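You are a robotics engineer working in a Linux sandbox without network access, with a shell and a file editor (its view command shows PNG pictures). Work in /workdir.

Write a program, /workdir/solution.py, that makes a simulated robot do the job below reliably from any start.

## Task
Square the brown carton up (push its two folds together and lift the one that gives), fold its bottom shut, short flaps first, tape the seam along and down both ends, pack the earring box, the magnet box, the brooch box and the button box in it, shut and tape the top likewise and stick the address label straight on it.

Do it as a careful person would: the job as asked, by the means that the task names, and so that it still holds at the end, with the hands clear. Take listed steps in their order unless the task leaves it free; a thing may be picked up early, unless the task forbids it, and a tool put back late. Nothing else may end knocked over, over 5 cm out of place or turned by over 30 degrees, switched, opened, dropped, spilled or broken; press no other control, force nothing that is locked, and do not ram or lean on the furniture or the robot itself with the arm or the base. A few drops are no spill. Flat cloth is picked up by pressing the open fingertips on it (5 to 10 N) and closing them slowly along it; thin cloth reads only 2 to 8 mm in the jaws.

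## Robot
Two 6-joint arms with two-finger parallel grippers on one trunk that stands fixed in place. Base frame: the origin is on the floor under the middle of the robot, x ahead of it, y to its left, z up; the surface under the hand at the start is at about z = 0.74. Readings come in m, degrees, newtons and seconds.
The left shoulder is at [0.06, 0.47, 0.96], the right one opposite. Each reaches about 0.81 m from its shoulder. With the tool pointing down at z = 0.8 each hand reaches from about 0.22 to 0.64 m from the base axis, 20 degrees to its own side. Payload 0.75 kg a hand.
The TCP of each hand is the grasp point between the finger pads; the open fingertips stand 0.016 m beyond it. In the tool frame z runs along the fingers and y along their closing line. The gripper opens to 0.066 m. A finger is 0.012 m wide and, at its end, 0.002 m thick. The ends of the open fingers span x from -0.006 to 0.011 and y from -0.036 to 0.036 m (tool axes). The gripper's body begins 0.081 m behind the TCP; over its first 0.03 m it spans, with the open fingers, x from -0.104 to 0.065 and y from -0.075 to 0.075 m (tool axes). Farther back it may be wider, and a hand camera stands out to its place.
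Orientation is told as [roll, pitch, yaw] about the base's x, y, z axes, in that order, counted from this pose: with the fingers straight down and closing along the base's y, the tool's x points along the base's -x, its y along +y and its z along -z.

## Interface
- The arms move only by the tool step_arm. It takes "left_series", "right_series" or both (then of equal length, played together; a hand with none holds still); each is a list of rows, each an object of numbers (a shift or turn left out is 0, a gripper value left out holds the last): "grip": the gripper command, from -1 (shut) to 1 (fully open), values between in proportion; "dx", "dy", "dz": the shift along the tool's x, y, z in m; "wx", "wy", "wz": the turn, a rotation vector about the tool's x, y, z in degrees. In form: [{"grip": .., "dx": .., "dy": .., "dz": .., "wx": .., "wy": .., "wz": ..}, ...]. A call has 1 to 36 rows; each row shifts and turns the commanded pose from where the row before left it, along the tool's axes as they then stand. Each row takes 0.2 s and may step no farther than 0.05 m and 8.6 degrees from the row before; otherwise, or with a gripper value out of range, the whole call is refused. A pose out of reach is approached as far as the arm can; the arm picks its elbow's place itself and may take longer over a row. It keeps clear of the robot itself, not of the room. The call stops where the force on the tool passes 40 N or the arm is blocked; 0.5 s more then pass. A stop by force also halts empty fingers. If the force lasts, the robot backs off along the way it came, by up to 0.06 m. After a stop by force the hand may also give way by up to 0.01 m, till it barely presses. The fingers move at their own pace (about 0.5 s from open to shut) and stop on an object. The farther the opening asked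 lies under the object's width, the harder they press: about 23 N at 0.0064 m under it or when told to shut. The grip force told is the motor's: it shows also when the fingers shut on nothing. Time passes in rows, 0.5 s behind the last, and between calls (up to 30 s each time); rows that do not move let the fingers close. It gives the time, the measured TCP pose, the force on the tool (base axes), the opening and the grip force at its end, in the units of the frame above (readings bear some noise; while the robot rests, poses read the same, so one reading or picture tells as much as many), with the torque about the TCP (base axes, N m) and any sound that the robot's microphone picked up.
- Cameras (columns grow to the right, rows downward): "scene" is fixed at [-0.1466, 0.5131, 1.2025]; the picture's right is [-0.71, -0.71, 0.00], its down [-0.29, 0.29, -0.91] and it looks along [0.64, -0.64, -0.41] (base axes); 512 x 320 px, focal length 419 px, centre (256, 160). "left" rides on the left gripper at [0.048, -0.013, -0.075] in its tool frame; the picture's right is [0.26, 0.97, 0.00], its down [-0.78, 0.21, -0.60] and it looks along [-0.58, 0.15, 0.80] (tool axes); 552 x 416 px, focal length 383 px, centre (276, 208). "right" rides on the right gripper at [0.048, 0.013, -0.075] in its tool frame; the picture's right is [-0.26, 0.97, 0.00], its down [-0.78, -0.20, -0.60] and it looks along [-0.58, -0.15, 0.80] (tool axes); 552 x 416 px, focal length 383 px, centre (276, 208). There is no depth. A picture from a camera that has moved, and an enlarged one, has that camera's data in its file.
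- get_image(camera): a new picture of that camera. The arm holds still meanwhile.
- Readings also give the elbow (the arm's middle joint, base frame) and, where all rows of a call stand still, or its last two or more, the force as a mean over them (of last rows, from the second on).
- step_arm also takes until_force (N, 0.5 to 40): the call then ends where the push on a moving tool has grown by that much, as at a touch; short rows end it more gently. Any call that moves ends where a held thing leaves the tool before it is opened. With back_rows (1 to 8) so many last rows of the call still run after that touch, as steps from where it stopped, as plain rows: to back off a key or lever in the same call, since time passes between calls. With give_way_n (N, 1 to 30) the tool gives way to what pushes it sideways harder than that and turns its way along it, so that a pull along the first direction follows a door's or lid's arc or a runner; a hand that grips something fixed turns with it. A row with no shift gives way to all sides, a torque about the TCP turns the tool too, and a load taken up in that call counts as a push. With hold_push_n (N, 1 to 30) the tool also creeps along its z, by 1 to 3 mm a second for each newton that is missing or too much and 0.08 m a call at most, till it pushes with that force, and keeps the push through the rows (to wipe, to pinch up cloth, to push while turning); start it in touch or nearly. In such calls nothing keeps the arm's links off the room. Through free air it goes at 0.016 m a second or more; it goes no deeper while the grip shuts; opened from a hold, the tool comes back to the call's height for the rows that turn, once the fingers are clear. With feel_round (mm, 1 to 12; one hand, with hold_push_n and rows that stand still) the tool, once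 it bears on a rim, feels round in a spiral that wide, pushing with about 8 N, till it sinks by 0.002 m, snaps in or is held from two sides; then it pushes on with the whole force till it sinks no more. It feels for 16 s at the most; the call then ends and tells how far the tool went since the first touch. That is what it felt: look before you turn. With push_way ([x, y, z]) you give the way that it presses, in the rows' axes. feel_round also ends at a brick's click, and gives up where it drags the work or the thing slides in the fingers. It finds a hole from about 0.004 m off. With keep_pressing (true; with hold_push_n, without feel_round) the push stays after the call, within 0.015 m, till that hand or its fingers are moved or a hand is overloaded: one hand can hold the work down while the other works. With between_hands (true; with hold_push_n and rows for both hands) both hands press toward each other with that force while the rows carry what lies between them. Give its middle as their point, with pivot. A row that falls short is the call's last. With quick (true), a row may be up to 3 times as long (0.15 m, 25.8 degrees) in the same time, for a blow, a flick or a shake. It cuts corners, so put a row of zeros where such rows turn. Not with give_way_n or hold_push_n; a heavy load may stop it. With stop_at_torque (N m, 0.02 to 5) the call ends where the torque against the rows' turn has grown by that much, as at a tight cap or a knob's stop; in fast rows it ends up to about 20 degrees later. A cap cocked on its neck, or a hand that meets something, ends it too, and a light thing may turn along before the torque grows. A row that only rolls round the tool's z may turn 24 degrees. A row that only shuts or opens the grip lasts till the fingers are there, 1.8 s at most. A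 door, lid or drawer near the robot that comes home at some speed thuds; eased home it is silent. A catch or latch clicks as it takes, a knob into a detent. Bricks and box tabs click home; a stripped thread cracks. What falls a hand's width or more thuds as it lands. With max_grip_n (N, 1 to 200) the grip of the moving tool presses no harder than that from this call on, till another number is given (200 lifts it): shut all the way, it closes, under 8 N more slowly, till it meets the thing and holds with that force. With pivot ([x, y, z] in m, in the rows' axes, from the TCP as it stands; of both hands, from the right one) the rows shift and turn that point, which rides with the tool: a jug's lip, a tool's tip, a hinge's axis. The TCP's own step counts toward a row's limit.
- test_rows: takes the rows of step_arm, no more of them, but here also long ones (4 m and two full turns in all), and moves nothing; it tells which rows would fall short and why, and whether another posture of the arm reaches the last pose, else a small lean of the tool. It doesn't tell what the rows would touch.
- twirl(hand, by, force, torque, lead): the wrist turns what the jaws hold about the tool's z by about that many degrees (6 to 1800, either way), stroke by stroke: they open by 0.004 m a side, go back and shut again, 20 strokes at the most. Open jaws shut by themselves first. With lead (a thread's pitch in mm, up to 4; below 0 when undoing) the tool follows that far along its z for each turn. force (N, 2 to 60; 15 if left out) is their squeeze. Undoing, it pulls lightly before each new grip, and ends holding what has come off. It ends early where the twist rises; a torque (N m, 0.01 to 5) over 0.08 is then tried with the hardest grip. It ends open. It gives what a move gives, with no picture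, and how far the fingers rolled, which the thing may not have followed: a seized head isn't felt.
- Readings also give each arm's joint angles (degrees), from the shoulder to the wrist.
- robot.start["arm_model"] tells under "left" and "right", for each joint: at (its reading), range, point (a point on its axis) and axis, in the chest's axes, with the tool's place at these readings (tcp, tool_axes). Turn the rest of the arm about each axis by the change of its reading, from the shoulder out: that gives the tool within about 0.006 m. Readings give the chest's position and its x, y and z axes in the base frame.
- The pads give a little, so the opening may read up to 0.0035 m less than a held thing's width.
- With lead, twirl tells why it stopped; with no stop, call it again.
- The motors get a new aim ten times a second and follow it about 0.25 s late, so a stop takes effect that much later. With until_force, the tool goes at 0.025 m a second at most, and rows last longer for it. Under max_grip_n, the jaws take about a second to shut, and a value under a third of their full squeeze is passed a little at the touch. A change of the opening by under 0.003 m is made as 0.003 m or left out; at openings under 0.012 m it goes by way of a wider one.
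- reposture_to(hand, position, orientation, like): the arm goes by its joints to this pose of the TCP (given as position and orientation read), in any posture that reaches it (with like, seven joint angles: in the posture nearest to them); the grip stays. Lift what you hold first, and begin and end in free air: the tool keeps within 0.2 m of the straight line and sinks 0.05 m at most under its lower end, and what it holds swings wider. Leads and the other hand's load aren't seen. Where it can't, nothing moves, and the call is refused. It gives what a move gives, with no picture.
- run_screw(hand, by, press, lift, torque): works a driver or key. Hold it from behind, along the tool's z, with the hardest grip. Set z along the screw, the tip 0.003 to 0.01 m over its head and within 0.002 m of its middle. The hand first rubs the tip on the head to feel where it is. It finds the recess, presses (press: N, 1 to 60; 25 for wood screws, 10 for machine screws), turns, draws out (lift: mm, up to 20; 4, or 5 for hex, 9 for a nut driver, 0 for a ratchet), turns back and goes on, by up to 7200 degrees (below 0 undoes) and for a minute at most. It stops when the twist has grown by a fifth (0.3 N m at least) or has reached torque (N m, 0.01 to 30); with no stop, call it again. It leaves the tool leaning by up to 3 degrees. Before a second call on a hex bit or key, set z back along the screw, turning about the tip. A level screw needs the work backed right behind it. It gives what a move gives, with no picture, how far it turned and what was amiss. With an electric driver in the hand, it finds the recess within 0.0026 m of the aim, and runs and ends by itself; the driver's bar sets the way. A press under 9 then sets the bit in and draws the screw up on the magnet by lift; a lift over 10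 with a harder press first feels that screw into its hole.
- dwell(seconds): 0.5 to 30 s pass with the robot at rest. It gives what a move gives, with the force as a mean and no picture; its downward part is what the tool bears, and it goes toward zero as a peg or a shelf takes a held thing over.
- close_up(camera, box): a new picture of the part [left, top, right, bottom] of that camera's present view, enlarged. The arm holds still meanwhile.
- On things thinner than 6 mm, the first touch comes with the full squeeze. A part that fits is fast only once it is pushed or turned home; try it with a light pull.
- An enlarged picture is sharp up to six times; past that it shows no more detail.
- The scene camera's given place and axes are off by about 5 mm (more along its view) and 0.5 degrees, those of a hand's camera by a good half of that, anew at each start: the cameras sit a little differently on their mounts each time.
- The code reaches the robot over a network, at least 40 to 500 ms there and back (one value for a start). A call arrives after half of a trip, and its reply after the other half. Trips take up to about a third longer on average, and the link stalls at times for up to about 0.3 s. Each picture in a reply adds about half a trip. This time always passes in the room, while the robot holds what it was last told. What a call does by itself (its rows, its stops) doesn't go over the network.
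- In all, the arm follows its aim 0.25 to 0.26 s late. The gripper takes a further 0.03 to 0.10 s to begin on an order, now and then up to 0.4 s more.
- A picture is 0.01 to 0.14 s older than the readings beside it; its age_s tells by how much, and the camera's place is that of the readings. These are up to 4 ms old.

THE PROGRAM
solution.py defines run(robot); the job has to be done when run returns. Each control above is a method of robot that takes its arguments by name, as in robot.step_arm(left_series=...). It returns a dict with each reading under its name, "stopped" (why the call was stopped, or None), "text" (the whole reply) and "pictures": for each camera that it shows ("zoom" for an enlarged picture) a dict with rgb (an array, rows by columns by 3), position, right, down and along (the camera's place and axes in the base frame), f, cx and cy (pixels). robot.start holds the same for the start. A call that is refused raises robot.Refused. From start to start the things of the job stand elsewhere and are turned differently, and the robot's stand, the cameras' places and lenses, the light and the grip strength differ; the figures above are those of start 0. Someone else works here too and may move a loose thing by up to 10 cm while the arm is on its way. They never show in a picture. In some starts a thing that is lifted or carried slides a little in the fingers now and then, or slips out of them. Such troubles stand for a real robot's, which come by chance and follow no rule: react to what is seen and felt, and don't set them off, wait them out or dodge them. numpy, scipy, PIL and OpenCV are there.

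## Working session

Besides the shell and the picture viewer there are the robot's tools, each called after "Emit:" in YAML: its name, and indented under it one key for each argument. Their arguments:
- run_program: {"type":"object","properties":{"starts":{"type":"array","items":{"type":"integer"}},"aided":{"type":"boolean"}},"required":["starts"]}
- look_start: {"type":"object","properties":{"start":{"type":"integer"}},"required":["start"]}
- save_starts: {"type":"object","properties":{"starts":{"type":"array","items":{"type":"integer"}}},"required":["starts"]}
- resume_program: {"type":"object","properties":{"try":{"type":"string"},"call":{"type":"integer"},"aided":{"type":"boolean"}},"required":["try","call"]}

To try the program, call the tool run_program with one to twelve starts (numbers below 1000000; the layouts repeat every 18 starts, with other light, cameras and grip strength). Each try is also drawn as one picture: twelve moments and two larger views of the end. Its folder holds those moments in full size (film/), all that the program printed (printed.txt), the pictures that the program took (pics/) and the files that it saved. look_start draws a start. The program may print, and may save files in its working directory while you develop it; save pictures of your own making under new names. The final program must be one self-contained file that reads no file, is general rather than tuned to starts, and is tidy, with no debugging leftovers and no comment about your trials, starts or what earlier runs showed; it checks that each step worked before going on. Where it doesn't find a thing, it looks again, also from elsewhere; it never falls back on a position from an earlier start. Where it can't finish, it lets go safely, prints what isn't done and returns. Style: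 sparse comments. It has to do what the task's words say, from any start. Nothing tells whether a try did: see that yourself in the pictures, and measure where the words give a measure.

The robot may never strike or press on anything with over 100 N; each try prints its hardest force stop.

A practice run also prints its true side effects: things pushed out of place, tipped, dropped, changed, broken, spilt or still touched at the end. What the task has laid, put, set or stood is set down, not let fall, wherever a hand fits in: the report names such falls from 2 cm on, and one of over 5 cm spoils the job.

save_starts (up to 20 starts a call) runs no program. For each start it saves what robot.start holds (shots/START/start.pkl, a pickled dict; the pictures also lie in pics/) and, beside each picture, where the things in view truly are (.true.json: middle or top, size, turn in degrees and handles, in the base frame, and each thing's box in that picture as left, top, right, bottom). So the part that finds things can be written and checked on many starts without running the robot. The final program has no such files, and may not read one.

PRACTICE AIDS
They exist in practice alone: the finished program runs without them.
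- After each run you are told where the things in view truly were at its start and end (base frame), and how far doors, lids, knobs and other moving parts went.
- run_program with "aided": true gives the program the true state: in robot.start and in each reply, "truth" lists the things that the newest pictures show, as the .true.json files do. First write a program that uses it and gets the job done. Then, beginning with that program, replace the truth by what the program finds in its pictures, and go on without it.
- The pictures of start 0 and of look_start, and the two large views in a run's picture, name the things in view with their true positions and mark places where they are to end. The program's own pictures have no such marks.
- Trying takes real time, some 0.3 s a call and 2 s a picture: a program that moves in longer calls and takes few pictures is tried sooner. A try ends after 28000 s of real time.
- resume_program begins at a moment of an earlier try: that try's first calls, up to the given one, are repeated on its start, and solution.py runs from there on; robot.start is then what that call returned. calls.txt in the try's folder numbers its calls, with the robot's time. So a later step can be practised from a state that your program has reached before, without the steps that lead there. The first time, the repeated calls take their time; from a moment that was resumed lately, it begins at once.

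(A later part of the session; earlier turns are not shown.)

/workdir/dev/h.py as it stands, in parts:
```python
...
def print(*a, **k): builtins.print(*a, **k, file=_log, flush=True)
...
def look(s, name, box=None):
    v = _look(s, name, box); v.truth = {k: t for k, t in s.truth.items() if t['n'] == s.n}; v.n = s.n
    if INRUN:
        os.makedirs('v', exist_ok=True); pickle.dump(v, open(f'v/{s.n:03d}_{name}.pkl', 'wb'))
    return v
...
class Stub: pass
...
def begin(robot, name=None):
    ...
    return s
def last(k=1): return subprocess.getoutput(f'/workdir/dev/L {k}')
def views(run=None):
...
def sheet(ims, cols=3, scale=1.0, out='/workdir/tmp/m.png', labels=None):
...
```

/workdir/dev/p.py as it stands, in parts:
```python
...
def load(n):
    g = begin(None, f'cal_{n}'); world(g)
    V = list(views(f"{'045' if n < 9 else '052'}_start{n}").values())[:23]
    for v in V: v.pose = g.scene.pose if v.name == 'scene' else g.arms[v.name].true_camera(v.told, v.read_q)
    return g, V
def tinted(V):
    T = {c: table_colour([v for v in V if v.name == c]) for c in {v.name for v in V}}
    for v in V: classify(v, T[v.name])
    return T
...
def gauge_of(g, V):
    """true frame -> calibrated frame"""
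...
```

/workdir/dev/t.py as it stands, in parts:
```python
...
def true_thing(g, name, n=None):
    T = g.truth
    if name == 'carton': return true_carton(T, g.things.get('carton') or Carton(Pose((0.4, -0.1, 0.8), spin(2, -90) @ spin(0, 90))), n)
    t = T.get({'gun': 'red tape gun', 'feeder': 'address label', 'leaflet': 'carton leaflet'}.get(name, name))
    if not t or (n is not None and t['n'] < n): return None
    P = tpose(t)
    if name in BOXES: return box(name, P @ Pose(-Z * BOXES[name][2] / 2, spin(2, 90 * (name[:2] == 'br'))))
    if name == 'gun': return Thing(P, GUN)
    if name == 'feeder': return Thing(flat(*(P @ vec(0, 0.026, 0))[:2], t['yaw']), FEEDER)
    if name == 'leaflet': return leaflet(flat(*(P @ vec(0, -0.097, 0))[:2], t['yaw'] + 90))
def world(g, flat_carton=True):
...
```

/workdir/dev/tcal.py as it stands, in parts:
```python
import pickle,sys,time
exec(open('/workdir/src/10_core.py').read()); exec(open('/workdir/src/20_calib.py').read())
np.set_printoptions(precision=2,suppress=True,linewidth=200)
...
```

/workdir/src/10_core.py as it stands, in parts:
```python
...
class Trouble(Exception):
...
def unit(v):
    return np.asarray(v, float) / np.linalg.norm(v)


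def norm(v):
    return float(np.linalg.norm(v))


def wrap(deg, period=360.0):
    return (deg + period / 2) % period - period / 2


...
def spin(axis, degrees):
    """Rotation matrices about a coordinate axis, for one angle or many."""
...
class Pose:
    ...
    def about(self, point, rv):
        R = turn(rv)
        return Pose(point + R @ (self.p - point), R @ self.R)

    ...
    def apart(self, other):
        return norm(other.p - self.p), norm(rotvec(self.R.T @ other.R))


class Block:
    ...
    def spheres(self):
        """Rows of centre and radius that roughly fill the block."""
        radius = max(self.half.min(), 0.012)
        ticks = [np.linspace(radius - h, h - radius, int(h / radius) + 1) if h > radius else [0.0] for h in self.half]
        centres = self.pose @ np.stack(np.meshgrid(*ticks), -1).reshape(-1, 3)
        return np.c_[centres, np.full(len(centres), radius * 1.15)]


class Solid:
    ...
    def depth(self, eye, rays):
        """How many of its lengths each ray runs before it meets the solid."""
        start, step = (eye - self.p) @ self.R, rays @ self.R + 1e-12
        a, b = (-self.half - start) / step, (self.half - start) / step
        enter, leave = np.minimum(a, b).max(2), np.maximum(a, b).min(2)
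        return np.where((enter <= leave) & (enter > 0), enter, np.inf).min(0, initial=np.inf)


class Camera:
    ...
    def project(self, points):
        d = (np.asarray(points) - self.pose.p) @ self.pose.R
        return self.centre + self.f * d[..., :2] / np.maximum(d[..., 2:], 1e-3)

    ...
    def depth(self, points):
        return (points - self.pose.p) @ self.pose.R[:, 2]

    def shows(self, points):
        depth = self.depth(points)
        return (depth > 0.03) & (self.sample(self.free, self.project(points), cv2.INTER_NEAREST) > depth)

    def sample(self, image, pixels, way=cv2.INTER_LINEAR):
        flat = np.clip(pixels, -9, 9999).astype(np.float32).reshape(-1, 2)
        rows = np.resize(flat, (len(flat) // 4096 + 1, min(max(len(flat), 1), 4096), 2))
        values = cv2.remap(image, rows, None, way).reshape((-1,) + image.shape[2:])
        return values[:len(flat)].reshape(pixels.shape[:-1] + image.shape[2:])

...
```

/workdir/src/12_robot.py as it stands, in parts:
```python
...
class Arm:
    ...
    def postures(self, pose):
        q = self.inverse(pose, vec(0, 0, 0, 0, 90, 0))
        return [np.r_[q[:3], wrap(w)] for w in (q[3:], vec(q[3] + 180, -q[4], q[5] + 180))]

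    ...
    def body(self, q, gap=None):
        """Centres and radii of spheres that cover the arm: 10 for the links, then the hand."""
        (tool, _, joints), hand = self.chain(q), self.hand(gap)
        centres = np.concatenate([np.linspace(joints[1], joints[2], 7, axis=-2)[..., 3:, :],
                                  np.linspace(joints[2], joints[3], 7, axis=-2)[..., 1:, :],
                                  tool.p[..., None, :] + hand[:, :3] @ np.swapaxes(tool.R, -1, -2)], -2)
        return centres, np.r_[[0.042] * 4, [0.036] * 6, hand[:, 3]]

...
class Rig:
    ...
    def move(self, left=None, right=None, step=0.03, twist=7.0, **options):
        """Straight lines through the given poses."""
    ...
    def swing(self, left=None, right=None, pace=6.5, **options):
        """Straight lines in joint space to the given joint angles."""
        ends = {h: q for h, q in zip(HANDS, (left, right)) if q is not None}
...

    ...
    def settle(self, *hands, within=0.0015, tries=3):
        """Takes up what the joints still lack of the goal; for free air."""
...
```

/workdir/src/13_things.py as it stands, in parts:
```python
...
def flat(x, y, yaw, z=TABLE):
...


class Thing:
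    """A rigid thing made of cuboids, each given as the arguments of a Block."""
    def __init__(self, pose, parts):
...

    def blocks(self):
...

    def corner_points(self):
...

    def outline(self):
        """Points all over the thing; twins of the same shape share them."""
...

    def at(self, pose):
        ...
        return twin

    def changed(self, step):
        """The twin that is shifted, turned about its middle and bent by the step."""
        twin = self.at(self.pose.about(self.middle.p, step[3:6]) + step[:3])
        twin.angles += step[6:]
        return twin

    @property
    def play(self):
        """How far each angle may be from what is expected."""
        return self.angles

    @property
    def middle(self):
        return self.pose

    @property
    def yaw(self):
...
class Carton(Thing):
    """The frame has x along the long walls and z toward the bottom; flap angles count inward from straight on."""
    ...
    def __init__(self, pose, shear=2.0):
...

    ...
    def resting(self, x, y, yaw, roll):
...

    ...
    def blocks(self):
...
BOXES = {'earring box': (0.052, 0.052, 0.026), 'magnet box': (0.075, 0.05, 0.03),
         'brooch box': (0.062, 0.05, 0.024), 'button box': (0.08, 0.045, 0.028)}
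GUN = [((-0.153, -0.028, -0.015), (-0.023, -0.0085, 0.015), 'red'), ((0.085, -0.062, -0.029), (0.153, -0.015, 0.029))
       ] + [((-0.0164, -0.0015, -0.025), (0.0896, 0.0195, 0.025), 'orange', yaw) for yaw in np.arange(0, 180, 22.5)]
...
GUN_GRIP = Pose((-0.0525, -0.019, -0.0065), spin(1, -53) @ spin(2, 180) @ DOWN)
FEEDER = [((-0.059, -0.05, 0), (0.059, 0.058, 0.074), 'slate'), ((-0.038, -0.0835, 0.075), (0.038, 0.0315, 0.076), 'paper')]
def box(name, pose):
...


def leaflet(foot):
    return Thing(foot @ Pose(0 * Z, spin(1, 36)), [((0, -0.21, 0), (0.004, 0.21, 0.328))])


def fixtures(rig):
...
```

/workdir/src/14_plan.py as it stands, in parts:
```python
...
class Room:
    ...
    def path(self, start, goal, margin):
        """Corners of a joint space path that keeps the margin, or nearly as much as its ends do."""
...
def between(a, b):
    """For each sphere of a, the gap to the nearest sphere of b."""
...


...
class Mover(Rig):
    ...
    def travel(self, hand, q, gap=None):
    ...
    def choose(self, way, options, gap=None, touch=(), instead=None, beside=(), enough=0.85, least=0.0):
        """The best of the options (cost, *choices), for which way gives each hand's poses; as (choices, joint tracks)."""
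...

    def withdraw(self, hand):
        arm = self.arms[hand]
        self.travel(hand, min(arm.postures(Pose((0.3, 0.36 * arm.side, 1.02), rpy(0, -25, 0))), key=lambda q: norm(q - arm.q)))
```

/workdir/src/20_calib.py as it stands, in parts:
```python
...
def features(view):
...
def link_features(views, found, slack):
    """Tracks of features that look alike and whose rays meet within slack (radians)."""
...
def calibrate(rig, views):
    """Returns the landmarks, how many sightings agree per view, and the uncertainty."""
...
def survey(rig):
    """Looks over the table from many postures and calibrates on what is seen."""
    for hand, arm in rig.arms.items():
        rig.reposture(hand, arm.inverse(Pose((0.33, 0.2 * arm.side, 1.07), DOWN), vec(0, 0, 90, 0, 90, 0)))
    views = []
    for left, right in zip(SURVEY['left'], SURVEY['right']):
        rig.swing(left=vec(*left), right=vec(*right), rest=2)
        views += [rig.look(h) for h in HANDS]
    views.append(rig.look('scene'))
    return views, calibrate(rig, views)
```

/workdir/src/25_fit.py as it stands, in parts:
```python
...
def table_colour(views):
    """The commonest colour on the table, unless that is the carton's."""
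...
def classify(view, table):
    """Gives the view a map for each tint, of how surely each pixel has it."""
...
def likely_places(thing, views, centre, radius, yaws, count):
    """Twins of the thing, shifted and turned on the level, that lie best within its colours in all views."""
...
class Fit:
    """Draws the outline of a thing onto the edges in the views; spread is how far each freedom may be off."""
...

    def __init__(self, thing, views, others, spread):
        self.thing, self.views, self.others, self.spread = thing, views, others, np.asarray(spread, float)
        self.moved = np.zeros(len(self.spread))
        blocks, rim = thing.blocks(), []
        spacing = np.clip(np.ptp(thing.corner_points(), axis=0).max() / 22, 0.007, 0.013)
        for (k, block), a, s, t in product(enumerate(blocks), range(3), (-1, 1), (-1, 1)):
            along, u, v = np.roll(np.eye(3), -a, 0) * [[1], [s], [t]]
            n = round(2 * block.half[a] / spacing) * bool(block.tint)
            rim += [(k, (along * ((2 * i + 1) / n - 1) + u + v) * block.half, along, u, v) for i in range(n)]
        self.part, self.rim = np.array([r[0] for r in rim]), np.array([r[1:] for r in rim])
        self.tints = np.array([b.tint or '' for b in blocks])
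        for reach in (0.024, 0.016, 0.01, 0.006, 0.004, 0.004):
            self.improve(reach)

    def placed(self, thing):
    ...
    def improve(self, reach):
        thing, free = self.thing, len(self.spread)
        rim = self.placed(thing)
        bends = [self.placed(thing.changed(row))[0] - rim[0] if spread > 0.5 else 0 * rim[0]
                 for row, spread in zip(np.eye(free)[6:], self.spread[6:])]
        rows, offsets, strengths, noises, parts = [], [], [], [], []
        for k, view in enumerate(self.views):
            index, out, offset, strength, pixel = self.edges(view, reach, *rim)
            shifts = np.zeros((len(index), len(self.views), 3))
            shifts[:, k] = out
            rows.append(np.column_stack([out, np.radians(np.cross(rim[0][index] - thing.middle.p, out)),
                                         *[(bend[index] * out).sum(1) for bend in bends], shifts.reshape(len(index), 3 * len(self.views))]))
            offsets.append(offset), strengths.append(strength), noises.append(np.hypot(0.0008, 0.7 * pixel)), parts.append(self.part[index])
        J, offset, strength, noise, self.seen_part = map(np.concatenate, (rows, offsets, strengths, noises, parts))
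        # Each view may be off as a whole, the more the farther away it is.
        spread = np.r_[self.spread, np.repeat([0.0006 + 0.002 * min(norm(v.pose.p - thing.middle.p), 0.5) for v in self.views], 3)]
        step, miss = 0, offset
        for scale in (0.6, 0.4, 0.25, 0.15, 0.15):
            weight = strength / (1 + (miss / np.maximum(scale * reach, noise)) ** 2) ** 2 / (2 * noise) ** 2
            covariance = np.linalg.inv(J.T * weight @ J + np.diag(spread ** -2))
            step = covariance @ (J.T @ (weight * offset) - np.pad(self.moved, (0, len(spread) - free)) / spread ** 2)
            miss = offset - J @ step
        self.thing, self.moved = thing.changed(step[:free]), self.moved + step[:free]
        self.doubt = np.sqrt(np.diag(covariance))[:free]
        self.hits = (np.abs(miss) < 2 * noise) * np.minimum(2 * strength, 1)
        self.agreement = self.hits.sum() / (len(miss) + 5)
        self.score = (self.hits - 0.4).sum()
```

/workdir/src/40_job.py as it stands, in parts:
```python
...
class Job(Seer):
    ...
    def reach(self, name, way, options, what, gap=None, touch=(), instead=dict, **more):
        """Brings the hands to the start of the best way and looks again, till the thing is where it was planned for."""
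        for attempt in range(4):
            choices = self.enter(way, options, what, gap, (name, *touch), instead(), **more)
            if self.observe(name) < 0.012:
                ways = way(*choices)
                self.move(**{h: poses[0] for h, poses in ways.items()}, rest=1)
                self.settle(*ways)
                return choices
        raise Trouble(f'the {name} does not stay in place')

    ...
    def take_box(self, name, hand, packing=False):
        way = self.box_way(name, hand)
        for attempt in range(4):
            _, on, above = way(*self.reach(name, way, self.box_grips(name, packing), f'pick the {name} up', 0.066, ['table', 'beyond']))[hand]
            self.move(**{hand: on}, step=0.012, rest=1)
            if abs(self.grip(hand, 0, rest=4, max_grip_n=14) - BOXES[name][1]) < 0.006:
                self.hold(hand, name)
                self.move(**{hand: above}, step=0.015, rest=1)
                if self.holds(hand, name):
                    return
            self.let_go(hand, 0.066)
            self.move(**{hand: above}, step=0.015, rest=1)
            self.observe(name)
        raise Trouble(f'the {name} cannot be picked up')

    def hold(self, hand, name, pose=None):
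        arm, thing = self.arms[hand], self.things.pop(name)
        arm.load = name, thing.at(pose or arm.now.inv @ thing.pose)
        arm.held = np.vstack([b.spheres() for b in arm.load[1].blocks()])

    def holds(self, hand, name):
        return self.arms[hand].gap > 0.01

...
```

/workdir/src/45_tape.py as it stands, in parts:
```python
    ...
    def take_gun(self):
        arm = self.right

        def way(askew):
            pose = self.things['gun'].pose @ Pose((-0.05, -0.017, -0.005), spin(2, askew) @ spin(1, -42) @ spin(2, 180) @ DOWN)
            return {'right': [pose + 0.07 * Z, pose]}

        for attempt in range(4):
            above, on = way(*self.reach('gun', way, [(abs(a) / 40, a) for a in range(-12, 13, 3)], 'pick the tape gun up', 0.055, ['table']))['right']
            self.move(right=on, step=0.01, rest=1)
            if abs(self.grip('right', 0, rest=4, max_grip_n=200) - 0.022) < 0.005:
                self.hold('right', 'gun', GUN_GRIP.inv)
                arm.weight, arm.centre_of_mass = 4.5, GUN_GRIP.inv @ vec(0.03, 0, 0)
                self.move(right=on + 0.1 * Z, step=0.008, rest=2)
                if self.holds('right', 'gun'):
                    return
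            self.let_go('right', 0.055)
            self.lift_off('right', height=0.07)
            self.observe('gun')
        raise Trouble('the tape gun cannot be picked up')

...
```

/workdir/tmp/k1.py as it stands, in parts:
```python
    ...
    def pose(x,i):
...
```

View /workdir/tmp/m.png

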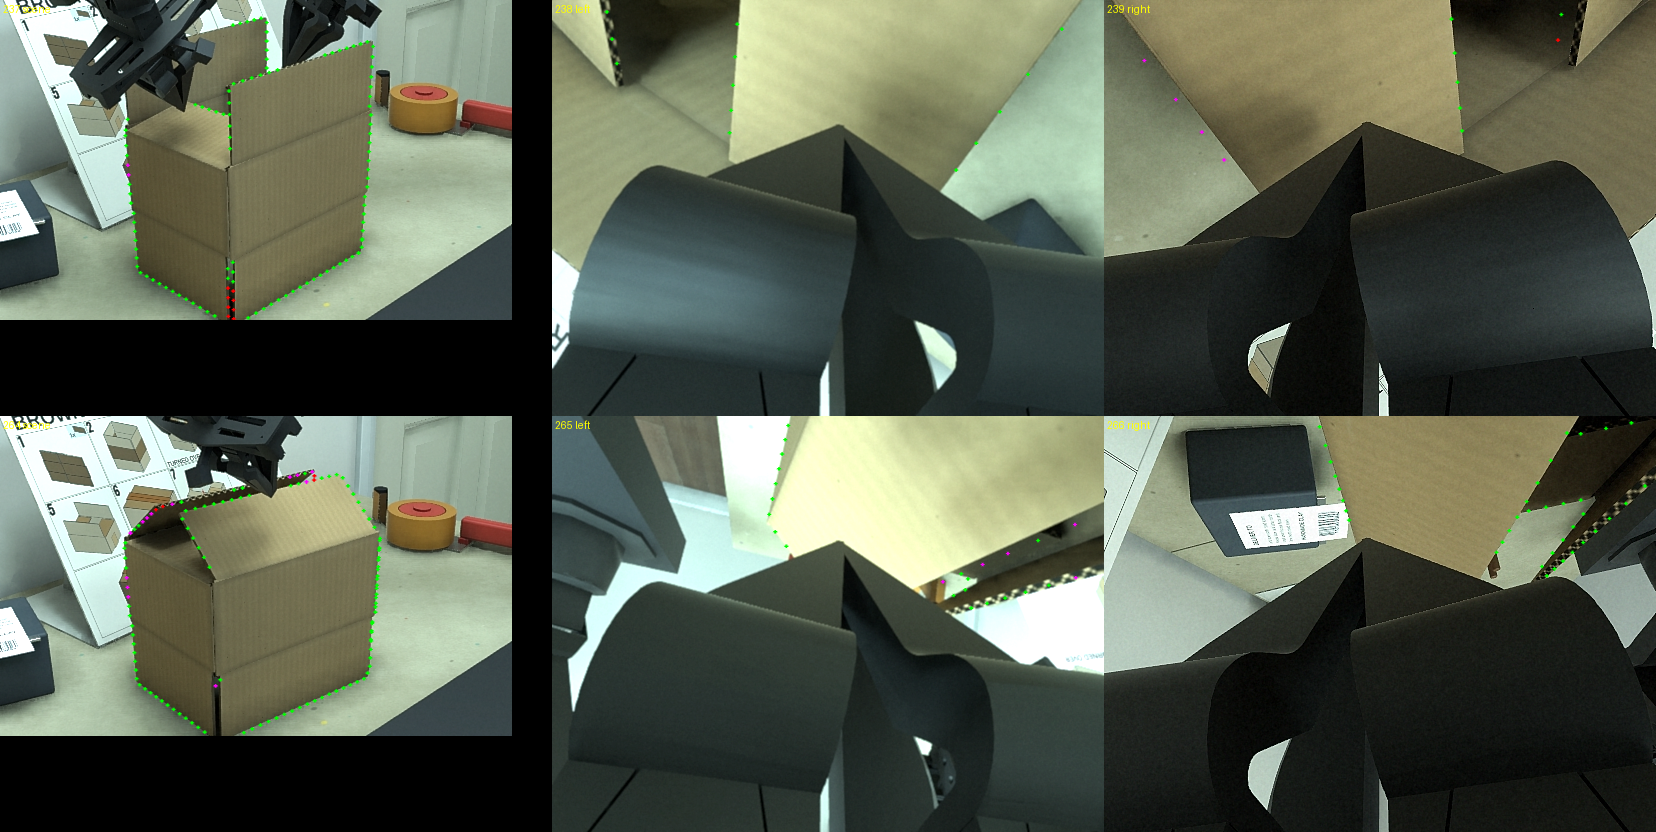

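```bash
cd /workdir; cat > src/30_see.py <<'EOF'


# ---------------------------------------------------------------- looking

class Seer(Mover):
    """Keeps track of where the things are."""
    LYING, HELD, UNMOVED = (0.02, 0.02, 0.0025, 0.8, 0.8, 12), (0.012, 0.012, 0.012, 5, 5, 5), (0.002, 0.002, 0.0015, 0.5, 0.5, 1)

    def explore(self):
        views, landmarks = survey(self)
        self.things['leaflet'] = find_leaflet(landmarks)
        self.swing(**{hand: self.home(hand) for hand in HANDS}, rest=1)
        views.append(self.look('scene'))
        self.tables = {name: table_colour([v for v in views if v.name == name]) for name in (*HANDS, 'scene')}
        self.take_stock([classify(v, self.tables[v.name]) for v in views])

    def take_stock(self, views):
        spots = np.stack(np.meshgrid(np.arange(0.2, 0.38, 0.002), np.arange(0.05, 0.35, 0.01), TABLE, indexing='ij'), -1)
        bare = sum(v.shows(spots) * v.sample(v.tints['table'], v.project(spots)) for v in views).sum((1, 2))
        self.edge = spots[np.argmax(bare > 0.4 * bare.max()), 0, 0, 0]
        foot = self.things['leaflet'].pose
        self.depth = float(np.clip((foot @ vec(0, -0.13 - foot.p[1], 0))[0] - 0.19, 0.385, 0.44))
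        models = {'feeder': Thing(flat(0, 0, 0), FEEDER), 'gun': Thing(flat(0, 0, 0, TABLE + 0.029), GUN),
                  'carton': Carton(Pose(0 * Z)).resting(0, 0, -90, 90), **{name: box(name, flat(0, 0, 0)) for name in BOXES}}
        for name, model in models.items():
            yaws = np.arange(-54, 55, 6) if name == 'carton' else np.arange(0, 360, 10)
            fit = self.best_fit(name, likely_places(model, views, (0.47, -0.12), (0.24, 0.55), yaws, 4), views, self.LYING)
            self.things[name] = fit.thing
            if not fit.sure:
                self.observe(name)
        self.gun_home = self.things['gun'].pose

    def holder(self, name):
        return next((arm for arm in self.arms.values() if arm.load and arm.load[0] == name), None)

    def known(self, name):
        arm = self.holder(name)
        return arm.load[1].at(arm.now @ arm.load[1].pose) if arm else self.things[name]

    def around(self, name):
        names = [*self.things, *(arm.load[0] for arm in self.arms.values() if arm.load)]
        return Solid([b for other in names if other not in (name, 'table', 'beyond') for b in self.known(other).blocks()])

    def best_fit(self, name, guesses, views, spread):
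        others = self.around(name)
        fit = max((Fit(guess, views, others, np.r_[spread, guess.play]) for guess in guesses), key=lambda fit: fit.score)
        for k in np.flatnonzero(fit.thing.play > 10):
            if fit.missed(k):
                bent = [fit.thing.changed(np.eye(len(fit.spread))[6 + k] * by) for by in (-60, -40, -20, 20, 40, 60)]
                fit = max([fit] + [Fit(guess, views, others, fit.spread) for guess in bent], key=lambda fit: fit.score)
        return fit

    def glance(self, thing, margin, cameras=(*HANDS, 'scene')):
        """Pictures from those cameras that face the thing as they stand."""
        views = []
        for name in cameras:
            camera = self.scene if name == 'scene' else self.arms[name].camera
            if name != 'scene':
                camera.pose = self.arms[name].now @ self.arms[name].lens
            points = thing.outline()[camera.shows(thing.outline())]
            if len(points) > 1:
                pixels, pad = camera.project(points), camera.f * margin / camera.depth(points).mean()
                half = ((np.ptp(pixels, axis=0) / 2 + pad) / camera.size).max() * camera.size
                half = np.clip(half, camera.size / 12, camera.size / 2)
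                middle = np.clip((pixels.min(0) + pixels.max(0)) / 2, half, camera.size - half)
                view = self.look(name, np.r_[middle - half, middle + half] if half[0] < 0.4 * camera.size[0] else None)
                views.append(classify(view, self.tables[name]))
        return views

    def look_at(self, thing, seen, hands=HANDS, size=None):
        """Brings the camera of a free hand to see the thing from a new side; gives that hand."""
        point, size = thing.middle.p, size or np.ptp(thing.outline(), axis=0).max()
        used = [unit(v.pose.p - point) for v in seen]
        screens = Solid([b for t in self.things.values() for b in t.blocks() if t.middle.apart(thing.middle)[0] > 0.02 or size < 0.1])

        def way(hand, azimuth, rise, far, roll):
            back, other = spin(2, azimuth) @ spin(1, -rise) @ X, self.arms[HANDS[1 - HANDS.index(hand)]]
            line = point + np.outer(np.linspace(0.05, far, 8), back)
            if between((line, 0), other.body(other.q)).min() > 0.02 and screens.depth(line[-1], (point + 0.02 * Z - line[-1])[None])[0] > 0.9:
                R = spin(2, azimuth) @ spin(1, -90 - rise) @ spin(2, roll) @ spin(0, -8)
                return {hand: [Pose(line[-1], R) @ self.arms[hand].lens.inv]}

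        options = [(0.5 * max([0] + [u @ spin(2, azimuth) @ spin(1, -rise) @ X for u in used]) ** 4 + abs(rise - 55) / 250 + 0.1 * bool(more),
                    hand, azimuth, rise, 0.2 + 0.5 * size + more, roll)
                   for hand in hands if not self.arms[hand].load
                   for azimuth, rise, more, roll in product(range(0, 360, 30), (35, 55, 75), (0, -0.04, 0.06), range(0, 360, 60))]
        chosen = self.choose(way, options, 0.066, beside=None, enough=0.7)
        if chosen:
            (hand, *_), tracks = chosen
            self.travel(hand, tracks[hand][0], 0.066)
            return [hand]
        return []

    def unmoved(self, name):
        """Looks without moving, and tells whether the thing is still where it is thought to be."""
        thing = self.things[name]
        fit = Fit(thing, self.glance(thing, 0.03), self.around(name), np.r_[self.UNMOVED, np.minimum(thing.play, 3)], 0.01)
        if fit.agreement > 0.5 and np.abs(fit.thing.corner_points() - thing.corner_points()).max() < 0.012:
            self.things[name] = fit.thing
            return True
        return False

    def observe(self, name, others=(), angles=()):
        """Finds the thing anew, moving free hands to see it if need be; others are further guesses."""
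        arm, thing = self.holder(name), self.known(name)
        spread, views = self.HELD if arm else self.LYING, self.glance(thing, 0.04)
        for attempt in range(7):
            fit = self.best_fit(name, [thing, *others], views, spread)
            if views and not arm and (fit.agreement < 0.65 or not fit.sure):
                guesses = [place for shape in [thing, *others, *thing.tumbles() * (attempt > 1)] for place in
                           likely_places(shape, views, thing.middle.p, 0.12 + 0.05 * attempt, np.arange(-90, 90, 10) * (1 + (attempt > 2)), 2)]
                fit = self.best_fit(name, [fit.thing, *guesses], views, spread)
            if fit.sure and all(fit.doubt[6 + k] < 5 or attempt > 2 for k in angles):
                if arm:
                    self.hold(arm.name, name, fit.thing)
                else:
                    self.things[name] = fit.thing
                return
            aim = fit.thing if fit.agreement > 0.5 else thing
            views += self.glance(aim, 0.15, self.look_at(aim, views, size=0.3 if attempt > 2 else None) + ['scene'] * (not arm))
        raise Trouble(f'the {name} is not to be seen')

    def hold(self, hand, name, thing):
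        arm = self.arms[hand]
        self.things.pop(name, None)
        arm.load = name, thing.at(arm.now.inv @ thing.pose)
        arm.held = np.vstack([b.spheres() for b in arm.load[1].blocks()])


def find_leaflet(landmarks):
    """The leaflet leans back at the table's far side, and its print yields many landmarks."""
    x, y, z = landmarks[(landmarks[:, 2] > TABLE + 0.04) & (landmarks[:, 0] > 0.52) & (landmarks[:, 1] < 0.2)].T
    feet = [(x - (z - TABLE) * np.tan(np.radians(36)) + y * np.tan(np.radians(yaw)), yaw) for yaw in np.arange(-15, 15, 0.5)]
    _, yaw, foot, on = max(((on.sum(), yaw, foot, on) for feet_, yaw in feet for foot in np.arange(0.5, 0.75, 0.003)
                            for on in [np.abs(feet_ - foot) < 0.005]), key=lambda found: found[0])
    middle = np.percentile(y[on], (2, 98)).mean()
    return leaflet(flat(foot - middle * np.tan(np.radians(yaw)), middle, yaw))
EOF
python3 - <<'EOF'
s=open('src/25_fit.py').read()
s=s.replace("def __init__(self, thing, views, others, spread):","def __init__(self, thing, views, others, spread, reach=0.024):")
s=s.replace('''        for reach in (0.024, 0.016, 0.01, 0.006, 0.004, 0.004):
            self.improve(reach)
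''','''        self.doubt, self.hits, self.seen_part = self.spread, np.zeros(0), np.zeros(0)
        for share in (1, 0.65, 0.4, 0.25, 0, 0) if views else ():
            self.improve(max(share * reach, 0.004))
        self.agreement, self.score = self.hits.sum() / (len(self.hits) + 4), (self.hits - 0.4).sum()
        size = np.ptp(thing.corner_points(), axis=0).max()
        self.sure = self.agreement > 0.55 and max(*self.doubt[:3], *np.radians(self.doubt[3:6]) * size / 2) < 0.0026

    def missed(self, angle):
        """Whether the part of a carton that this angle bends is in view but not where it should be."""
        own = self.seen_part >= 3 if angle == 0 else self.seen_part == 3 * ((angle - 1) % 4) + 1 + (angle > 4)
        return own.sum() > 3 and self.hits[own].mean() < 0.55
''')
s=s.replace('''        self.agreement = self.hits.sum() / (len(miss) + 5)
        self.score = (self.hits - 0.4).sum()
''','')
open('src/25_fit.py','w').write(s)
s=open('src/13_things.py').read()
s=s.replace('''    @property
    def play(self):
        """How far''','''    def tumbles(self):
        """The thing tipped over onto its other sides."""
        twins = [self.at(self.pose.about(self.middle.p, self.pose.R @ rv)) for rv in (90 * X, 90 * Y, -90 * X, 180 * X)]
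        return [twin.at(twin.pose + Z * (TABLE - twin.corner_points()[:, 2].min())) for twin in twins]

    @property
    def play(self):
        """How far''')
open('src/13_things.py','w').write(s)
s=open('src/14_plan.py').read()
s=s.replace('''    def withdraw(self, hand):
        arm = self.arms[hand]
        self.travel(hand, min(arm.postures(Pose((0.3, 0.36 * arm.side, 1.02), rpy(0, -25, 0))), key=lambda q: norm(q - arm.q)))
''','''    def home(self, hand):
        arm = self.arms[hand]
        return min(arm.postures(Pose((0.3, 0.36 * arm.side, 1.02), rpy(0, -25, 0))), key=lambda q: norm(q - arm.q))

    def withdraw(self, hand):
        self.travel(hand, self.home(hand))
''')
open('src/14_plan.py','w').write(s)
s=open('src/20_calib.py').read()
s=s.replace("    return views, calibrate(rig, views)","    return views, calibrate(rig, views)[0]")
open('src/20_calib.py','w').write(s)
s=open('src/40_job.py').read()
a=s.index("    def hold(self, hand, name, pose=None):"); b=s.index("    def holds(self")
s=s[:a]+s[b:]
s=s.replace("self.hold(hand, name)\n","self.hold(hand, name, self.things[name])\n")
s=s.replace('''            if self.observe(name) < 0.012:
                ways = way(*choices)
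                self.move(**{h: poses[0] for h, poses in ways.items()}, rest=1)
                self.settle(*ways)
                return choices
''','''            ways = self.unmoved(name) and way(*choices)
            if ways:
                self.move(**{h: poses[0] for h, poses in ways.items()}, rest=1)
                self.settle(*ways)
                return choices
            self.observe(name)
''')
open('src/40_job.py','w').write(s)
s=open('src/45_tape.py').read()
s=s.replace("self.hold('right', 'gun', GUN_GRIP.inv)","self.hold('right', 'gun', self.things['gun'].at(arm.now @ GUN_GRIP.inv))")
open('src/45_tape.py','w').write(s)
EOF
cat > tmp/a.py <<'EOF'
import sys; sys.path.insert(0,'/workdir/dev')
from p import *
for n in map(int,sys.argv[1:]):
    g,V=load(n); g.tables=tinted(V); G=gauge_of(g,V); T=dict(g.things); e0=g.edge; d0=g.depth
    F=[features(v) for v in V]; P,S=link_features(V,F,0.005); e=np.array([norm(V[int(i)].project(P[int(p)])-(u,w)) for i,p,u,w in S])
    L=P[np.bincount(S[e<1.2,1].astype(int),minlength=len(P))>=3]
    g.things=fixtures(g); g.things['leaflet']=find_leaflet(L); bad=[]; g.observe=lambda name:bad.append(name); t0=time.time(); g.take_stock(V)
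    out=''
    for k in ['leaflet','carton','gun','feeder',*BOXES]:
        t=T[k].at(G@T[k].pose); out+=f"{k[:3]} {np.round((g.things[k].middle.p-t.middle.p)*1000).astype(int).tolist()} {wrap(g.things[k].yaw-t.yaw,90):.0f}|".replace(', ',',')
    print(n,out,f'edge {g.edge:.3f}/{(G@vec(e0,0.2,0.74))[0]:.3f}',bad,f'{time.time()-t0:.0f}s')
EOF
(python3 tmp/a.py 0 1 2 3 4 5 6 7 8 > tmp/o1.txt 2>&1 &  python3 tmp/a.py 9 10 11 12 13 14 15 16 17 > tmp/o2.txt 2>&1; wait); cat tmp/o1.txt tmp/o2.txt
```

```text
0 lea [-25,73,0] 6|car [0,0,0] -0|gun [-1,-1,0] -1|fee [1,-1,1] 0|ear [0,0,0] -0|mag [0,-1,-1] -0|bro [0,-1,0] -1|but [0,0,0] -0| edge 0.268/0.256 [] 15s
1 lea [-36,-7,-4] 2|car [0,0,0] -0|gun [2,-1,-1] -0|fee [1,0,-1] -0|ear [1,1,0] 0|mag [0,0,-1] 0|bro [0,0,-1] 0|but [-1,0,0] -1| edge 0.250/0.256 [] 15s
2 lea [-41,40,-3] 0|car [0,-1,1] -0|gun [0,-2,0] -0|fee [1,0,-1] -0|ear [0,0,0] -1|mag [-1,1,0] -0|bro [0,0,0] -0|but [0,1,0] 0| edge 0.248/0.255 [] 17s
3 lea [9,63,-5] -1|car [0,0,0] -0|gun [0,-1,-3] 0|fee [1,0,0] -0|ear [0,-1,-1] -0|mag [-1,1,0] 0|bro [0,0,-1] -0|but [0,0,-1] -0| edge 0.304/0.261 [] 14s
4 lea [-22,-21,1] 2|car [0,0,0] -0|gun [0,-1,0] -0|fee [1,1,0] -0|ear [-1,0,-1] 0|mag [0,1,0] 0|bro [0,0,0] -0|but [0,0,0] -1| edge 0.252/0.254 [] 14s
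5 lea [-53,56,-4] 0|car [0,0,0] 0|gun [0,0,-1] -1|fee [1,1,1] 0|ear [0,1,0] 0|mag [0,0,0] 0|bro [0,0,0] 1|but [0,0,-1] 0| edge 0.302/0.307 [] 18s
6 lea [-33,21,1] 3|car [0,0,0] -0|gun [1,0,0] -0|fee [0,0,0] 0|ear [0,-1,0] 1|mag [0,0,0] 1|bro [0,0,0] -0|but [0,0,0] 0| edge 0.258/0.252 [] 16s
7 lea [-43,54,-3] 1|car [0,0,0] -0|gun [-1,0,-1] -1|fee [1,0,0] -0|ear [0,-1,0] -0|mag [-1,0,0] 0|bro [1,0,0] -0|but [1,0,0] 0| edge 0.308/0.255 [] 15s
8 lea [-42,56,-4] -0|car [0,0,0] -0|gun [1,-2,-3] 3|fee [0,0,1] 0|ear [0,0,0] 0|mag [0,0,0] 1|bro [0,1,0] 1|but [0,0,0] 0| edge 0.254/0.259 [] 20s
9 lea [-49,102,4] 1|car [0,0,0] 0|gun [0,0,0] -0|fee [1,-1,1] 0|ear [0,0,0] -0|mag [0,0,0] -0|bro [0,0,0] -0|but [0,0,1] 0| edge 0.256/0.262 [] 14s
10 lea [-30,1,-2] -1|car [0,0,0] 0|gun [0,-1,0] 0|fee [1,0,0] 0|ear [0,1,0] 1|mag [0,0,0] -1|bro [0,0,0] -0|but [0,-1,0] 0| edge 0.296/0.303 [] 13s
11 lea [-40,16,-5] 2|car [0,-1,0] -0|gun [1,-1,-1] -1|fee [1,1,0] 1|ear [0,1,0] 0|mag [0,0,-1] -0|bro [-1,1,0] 0|but [0,1,0] -0| edge 0.250/0.254 [] 16s
12 lea [-22,0,1] -1|car [0,1,0] 0|gun [0,1,1] 0|fee [1,-1,-1] -0|ear [0,0,0] -0|mag [0,-1,-1] -0|bro [0,-1,0] -1|but [0,-1,0] -0| edge 0.302/0.258 [] 14s
13 lea [-27,12,-1] 1|car [0,0,0] -0|gun [0,-1,-1] -0|fee [0,0,0] 0|ear [0,0,0] -0|mag [0,1,1] 2|bro [0,0,0] -0|but [0,0,-1] -1| edge 0.272/0.269 [] 15s
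14 lea [-42,44,-3] 0|car [0,0,0] -0|gun [0,1,0] 0|fee [0,0,0] 1|ear [0,0,0] 0|mag [0,-1,-1] -0|bro [0,0,0] -0|but [0,-1,0] -0| edge 0.336/0.258 [] 17s
15 lea [-26,86,-5] 7|car [0,0,0] 0|gun [0,1,-1] -0|fee [1,0,0] -0|ear [0,-2,0] 1|mag [0,0,0] -0|bro [0,0,0] -0|but [0,0,0] 0| edge 0.304/0.308 [] 18s
16 lea [-26,18,1] -1|car [0,0,0] -0|gun [0,0,0] 0|fee [1,-1,0] -0|ear [0,0,0] -1|mag [0,0,0] 1|bro [0,0,0] 0|but [0,-1,0] 0| edge 0.256/0.260 [] 13s
17 lea [-32,14,1] 3|car [0,0,0] 0|gun [-1,0,-1] -0|fee [0,0,0] -0|ear [0,0,0] -0|mag [0,0,0] 1|bro [0,0,0] 0|but [0,-1,0] 0| edge 0.262/0.254 [] 20s
```

```bash
cd /workdir; cat > tmp/a.py <<'EOF'
import sys; sys.path.insert(0,'/workdir/dev')
from p import *
ims=[]
for n in (9,14,15):
    g,V=load(n); g.tables=tinted(V); G=gauge_of(g,V); T=dict(g.things)
    F=[features(v) for v in V]; P,S=link_features(V,F,0.005); e=np.array([norm(V[int(i)].project(P[int(p)])-(u,w)) for i,p,u,w in S])
    L=P[np.bincount(S[e<1.2,1].astype(int),minlength=len(P))>=3]; lf=find_leaflet(L); print(g.truth.get('carton leaflet'))
    xs=np.arange(0.15,0.85,0.0015); ys=np.arange(0.45,-0.65,-0.0015)
    sp=np.stack(np.meshgrid(xs,ys,TABLE),-1)[:,:,0]
    W=sum(v.shows(sp)*1.0 for v in V); A=np.nanmedian(np.array([np.where(v.shows(sp)[...,None],v.sample(v.rgb,v.project(sp)),np.nan) for v in V]),0); A=np.nan_to_num(A).astype(np.uint8).copy()
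    px=lambda p:(int((p[0]-0.15)/0.0015),int((0.45-p[1])/0.0015))
    for p in L[L[:,2]>0.78]: cv2.circle(A,px(p-X*(p[2]-TABLE)*np.tan(np.radians(36))),1,(255,0,0))
    for t,c in ((lf,(0,0,255)),(T['leaflet'].at(G@T['leaflet'].pose),(255,255,0))): cv2.line(A,px(t.pose@vec(0,-.21,0)),px(t.pose@vec(0,.21,0)),c)
    for x in (0.25,0.3): A[::4,px((x,0))[0]]=(0,255,255)
    ims.append(A)
sheet(ims,3,1)
EOF
python3 tmp/a.py 2>&1 | grep -v -i warn | cut -c1-300
```

```text
{'name': 'carton leaflet', 'centre': [0.688, -0.253, 0.873], 'size': [0.42, 0.193, 0.265], 'yaw': -80.0, 'tilt': 0, 'foot_top_z': [0.74, 1.005], 'n': 14}
{'name': 'carton leaflet', 'centre': [0.713, -0.276, 0.873], 'size': [0.42, 0.193, 0.265], 'yaw': -90.0, 'tilt': 0, 'foot_top_z': [0.74, 1.005], 'n': 14}
None
```

View /workdir/tmp/m.png

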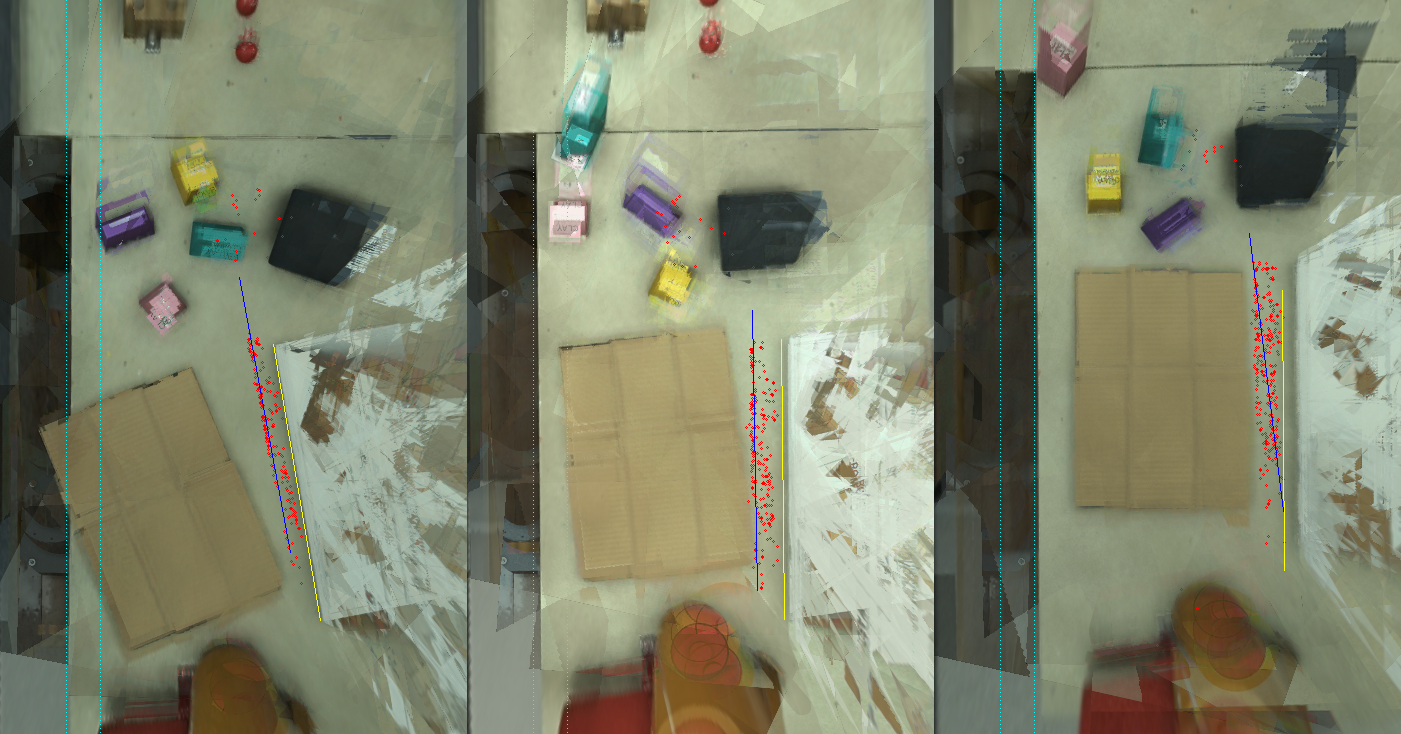

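```bash
cd /workdir; cat > tmp/a.py <<'EOF'
import sys; sys.path.insert(0,'/workdir/dev')
from p import *
for n in (9,14,2,4,6,10):
    g,V=load(n); g.tables=tinted(V); G=gauge_of(g,V); t=g.truth.get('carton leaflet')
    F=[features(v) for v in V]; P,S=link_features(V,F,0.005); e=np.array([norm(V[int(i)].project(P[int(p)])-(u,w)) for i,p,u,w in S])
    L=P[np.bincount(S[e<1.2,1].astype(int),minlength=len(P))>=3]
    l=(G@flat(*t['centre'][:2],t['yaw']+90)).inv@L; l=l[(np.abs(l[:,1])<0.21)&(l[:,2]>0.02)&(np.abs(l[:,0])<0.1)]
    r=least_squares(lambda x:l[:,0]-x[0]-x[1]*l[:,2],[-0.09,0.5],loss='cauchy',f_scale=0.002).x
    print(n,len(l),r[0],np.degrees(np.arctan(r[1])),np.percentile(l[:,1],[0,2,50,98,100]),l[:,2].max())
EOF
python3 tmp/a.py
```

```text
9 211 -0.0994454761171846 29.683513386630075 [-0.1694 -0.1272  0.0781  0.1975  0.2055] 0.26269562848295713
14 241 -0.09926070821048082 29.776180800328127 [-0.164  -0.1338  0.0379  0.1963  0.2051] 0.2686397169858995
2 283 -0.09861070176161978 30.034989872465 [-0.1851 -0.1485  0.0619  0.1962  0.2045] 0.26271256447170355Traceback (most recent call last):
  File "/workdir/tmp/a.py", line 7, in <module>
    l=(G@flat(*t['centre'][:2],t['yaw']+90)).inv@L; l=l[(np.abs(l[:,1])<0.21)&(l[:,2]>0.02)&(np.abs(l[:,0])<0.1)]
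               ~^^^^^^^^^^
TypeError: 'NoneType' object is not subscriptable
```

```bash
cd /workdir; python3 - <<'EOF'
s=open('src/30_see.py').read()
a=s.index("def find_leaflet")
s=s[:a]+'''def find_leaflet(landmarks):
    """The leaflet leans back at the table's far side, and its print yields many landmarks."""
    x, y, z = landmarks[(landmarks[:, 2] > TABLE + 0.085) & (landmarks[:, 0] > 0.55) & (landmarks[:, 1] < 0.2)].T
    feet = x - (z - TABLE) * np.tan(np.radians(30))
    foot, slope = max(product(np.arange(0.5, 0.75, 0.002), np.arange(-0.3, 0.3, 0.01)),
                      key=lambda line: np.exp(-((feet - line[0] + line[1] * y) / 0.004) ** 2).sum())
    on = np.abs(feet - foot + slope * y) < 0.006
    if on.sum() < 12:
        raise Trouble('the leaflet is not to be seen')
    middle = np.percentile(y[on], 97) - 0.195
    return leaflet(flat(foot - slope * middle, middle, np.degrees(np.arctan(slope))))
'''
s=s.replace('''np.arange(0.05, 0.35, 0.01), TABLE, indexing='ij'), -1)
        bare = sum(v.shows(spots) * v.sample(v.tints['table'], v.project(spots)) for v in views).sum((1, 2))
        self.edge = spots[np.argmax(bare > 0.4 * bare.max()), 0, 0, 0]
''','''np.arange(-0.25, 0.24, 0.01), TABLE, indexing='ij'), -1)[:, :, 0]
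        bare = sum(v.shows(spots) * v.sample(v.tints['table'], v.project(spots)) for v in views) / (sum(v.shows(spots) for v in views) + 0.5)
        self.edge = spots[np.argmax(np.percentile(bare, 85, axis=1) > 0.4), 0, 0]
''')
open('src/30_see.py','w').write(s)
s=open('src/13_things.py').read()
s=s.replace("spin(1, 36)), [((0, -0.21, 0), (0.004, 0.21, 0.328))]","spin(1, 30)), [((0, -0.21, 0), (0.004, 0.21, 0.308))]")
open('src/13_things.py','w').write(s)
s=open('dev/t.py').read()
s=s.replace("vec(0, -0.097, 0)","vec(0, -0.099, 0)")
open('dev/t.py','w').write(s)
EOF
cat > tmp/a.py <<'EOF'
import sys; sys.path.insert(0,'/workdir/dev')
from p import *
for n in map(int,sys.argv[1:]):
    g,V=load(n); g.tables=tinted(V); G=gauge_of(g,V); T=dict(g.things)
    F=[features(v) for v in V]; P,S=link_features(V,F,0.005); e=np.array([norm(V[int(i)].project(P[int(p)])-(u,w)) for i,p,u,w in S])
    L=P[np.bincount(S[e<1.2,1].astype(int),minlength=len(P))>=3]
    g.things=fixtures(g); g.things['leaflet']=find_leaflet(L); bad=[]; g.observe=lambda name:bad.append(name); g.take_stock(V); del g.observe
    k='leaflet'; t=T[k].at(G@T[k].pose); print(n,np.round((g.things[k].middle.p-t.middle.p)*1000),round(g.things[k].yaw-t.yaw,1),'carton leaflet' in g.truth,f'edge {g.edge:.3f} depth {g.depth:.3f}',np.round(g.things[k].pose.p,3),round(g.things[k].yaw),bad)
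    g.gauge=G
    for t in g.things.values(): t.outlines={}
    g.robot=Stub(); pickle.dump(g,open(f'ck/see_{n}.pkl','wb'))
EOF
(python3 tmp/a.py 0 1 2 3 4 5 6 7 8 > tmp/o1.txt 2>&1 &  python3 tmp/a.py 9 10 11 12 13 14 15 16 17 > tmp/o2.txt 2>&1; wait); cat tmp/o1.txt tmp/o2.txt; cat dev/all dev/dry
```

```text
0 [-3. 39.  0.] 4.6 False edge 0.254 depth 0.431 [ 0.623 -0.151  0.74 ] 6 []
1 [ -7. -36.  -4.] -0.2 True edge 0.218 depth 0.385 [ 0.578 -0.116  0.74 ] -12 []
2 [-2. -1. -3.] 0.3 True edge 0.214 depth 0.427 [ 0.615 -0.266  0.74 ] -1 []
3 [43. 54. -5.] -2.7 False edge 0.216 depth 0.440 [ 0.667 -0.146  0.74 ] -3 []
4 [ 13. -54.   1.] -0.6 False edge 0.220 depth 0.440 [ 0.634 -0.247  0.74 ] 0 []
5 [-19.  39.  -4.] -1.5 False edge 0.260 depth 0.440 [ 0.655 -0.156  0.74 ] -1 []
6 [  4. -18.   1.] 2.4 False edge 0.216 depth 0.425 [ 0.619 -0.219  0.74 ] 2 []
7 [-4.  3. -3.] -0.4 True edge 0.200 depth 0.385 [ 0.568 -0.211  0.74 ] -1 []
8 [-3.  0. -4.] 0.3 True edge 0.248 depth 0.436 [ 0.626 -0.256  0.74 ] 0 []
9 [ 2. 20.  4.] 0.5 True edge 0.246 depth 0.385 [ 0.596 -0.255  0.74 ] 10 []
10 [  6. -65.  -2.] -1.4 False edge 0.296 depth 0.440 [ 0.67  -0.265  0.74 ] -2 []
11 [-4.  0. -5.] 0.0 True edge 0.246 depth 0.402 [ 0.591 -0.106  0.74 ] 2 []
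12 [-0. -4.  1.] 0.6 True edge 0.252 depth 0.413 [ 0.604 -0.109  0.74 ] -2 []
13 [ 8. -4. -1.] 0.0 False edge 0.262 depth 0.440 [ 0.64  -0.204  0.74 ] 0 []
14 [-4.  2. -3.] -0.0 True edge 0.218 depth 0.427 [ 0.619 -0.268  0.74 ] 1 []
15 [ 1. 47. -5.] 0.3 False edge 0.264 depth 0.440 [ 0.675 -0.148  0.74 ] 1 []
16 [-0.  4.  1.] -0.6 True edge 0.224 depth 0.426 [ 0.615 -0.109  0.74 ] 2 []
17 [3. 2. 1.] 0.4 True edge 0.252 depth 0.409 [ 0.6   -0.199  0.74 ] 1 []
#!/usr/bin/env python3
# all [-v] layouts... : dry run of the whole job
import sys, os; os.environ['DRY']='1'; os.environ['OMP_NUM_THREADS']='1'; os.environ['OPENBLAS_NUM_THREADS']='1'; sys.path.insert(0,'/workdir/dev')
from t import *
import io, contextlib, traceback
from multiprocessing import Pool
a=sys.argv[1:]; last_='label'
if a and a[0].isalpha() or a and a[0][0].isalpha(): last_=a.pop(0)
def one(n):
    out=io.StringIO(); t0=time.time()
    with contextlib.redirect_stdout(out):
        g=begin(None,f'cal_{n}'); world(g)
        try: steps(g,'clear',last_); end='ok'
        except Trouble as e: end=str(e)
        except Exception: end=traceback.format_exc()[-600:]
    s=out.getvalue(); open(f'/workdir/tmp/dry_{n}.txt','w').write(s)
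    L=s.split('\n'); step=[l for l in L if l.startswith('==')][-1]
    return f'{n}: {step} {end} ({time.time()-t0:.0f}s)'+''.join('\n     '+l[:210] for l in [l for l in L if 'WHY' in l][-int(os.environ.get('W',2)):] if end!='ok')
with Pool(2) as p:
    for r in p.imap(one,[int(x) for x in a] or range(18)): builtins.print(r,flush=True)
#!/bin/bash
cd /workdir/tmp; DRY=${1:-1} python3 -B -c "
import runpy; runpy.run_path('/workdir/solution.py')['run'](None); print('dry ok')" 2>&1 | tail -${2:-25} | cut -c1-220
```

```bash
cd /workdir; python3 - <<'EOF'
s=open('src/30_see.py').read()
a=s.index("        bare = sum("); b=s.index("        foot = self.things['leaflet']")
s=s[:a]+'''        above = [v for v in views if v.pose.p[0] > 0.27 and v.name != 'scene']
        bare = sum(v.shows(spots) * v.sample(v.tints['table'], v.project(spots)) for v in above) / (sum(v.shows(spots) for v in above) + 0.5)
        self.edge = spots[3 + np.argmax((bare[6:] - bare[:-6]).mean(1)), 0, 0]
'''+s[b:]
open('src/30_see.py','w').write(s)
s=open('dev/all').read()
s=s.replace("g=begin(None,f'cal_{n}'); world(g)","g=begin(None,f'see_{n}')")
open('dev/all','w').write(s)
EOF
(python3 tmp/a.py 0 1 2 3 4 5 6 7 8 > tmp/o1.txt 2>&1 &  python3 tmp/a.py 9 10 11 12 13 14 15 16 17 > tmp/o2.txt 2>&1; wait); cat tmp/o1.txt tmp/o2.txt | grep -o "edge [0-9.]*" | tr '\n' ' '
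```

```text
edge 0.254 edge 0.248 edge 0.244 edge 0.304 edge 0.252 edge 0.302 edge 0.244 edge 0.326 edge 0.252 edge 0.254 edge 0.296 edge 0.246 edge 0.250 edge 0.266 edge 0.254 edge 0.302 edge 0.250 edge 0.252 
```

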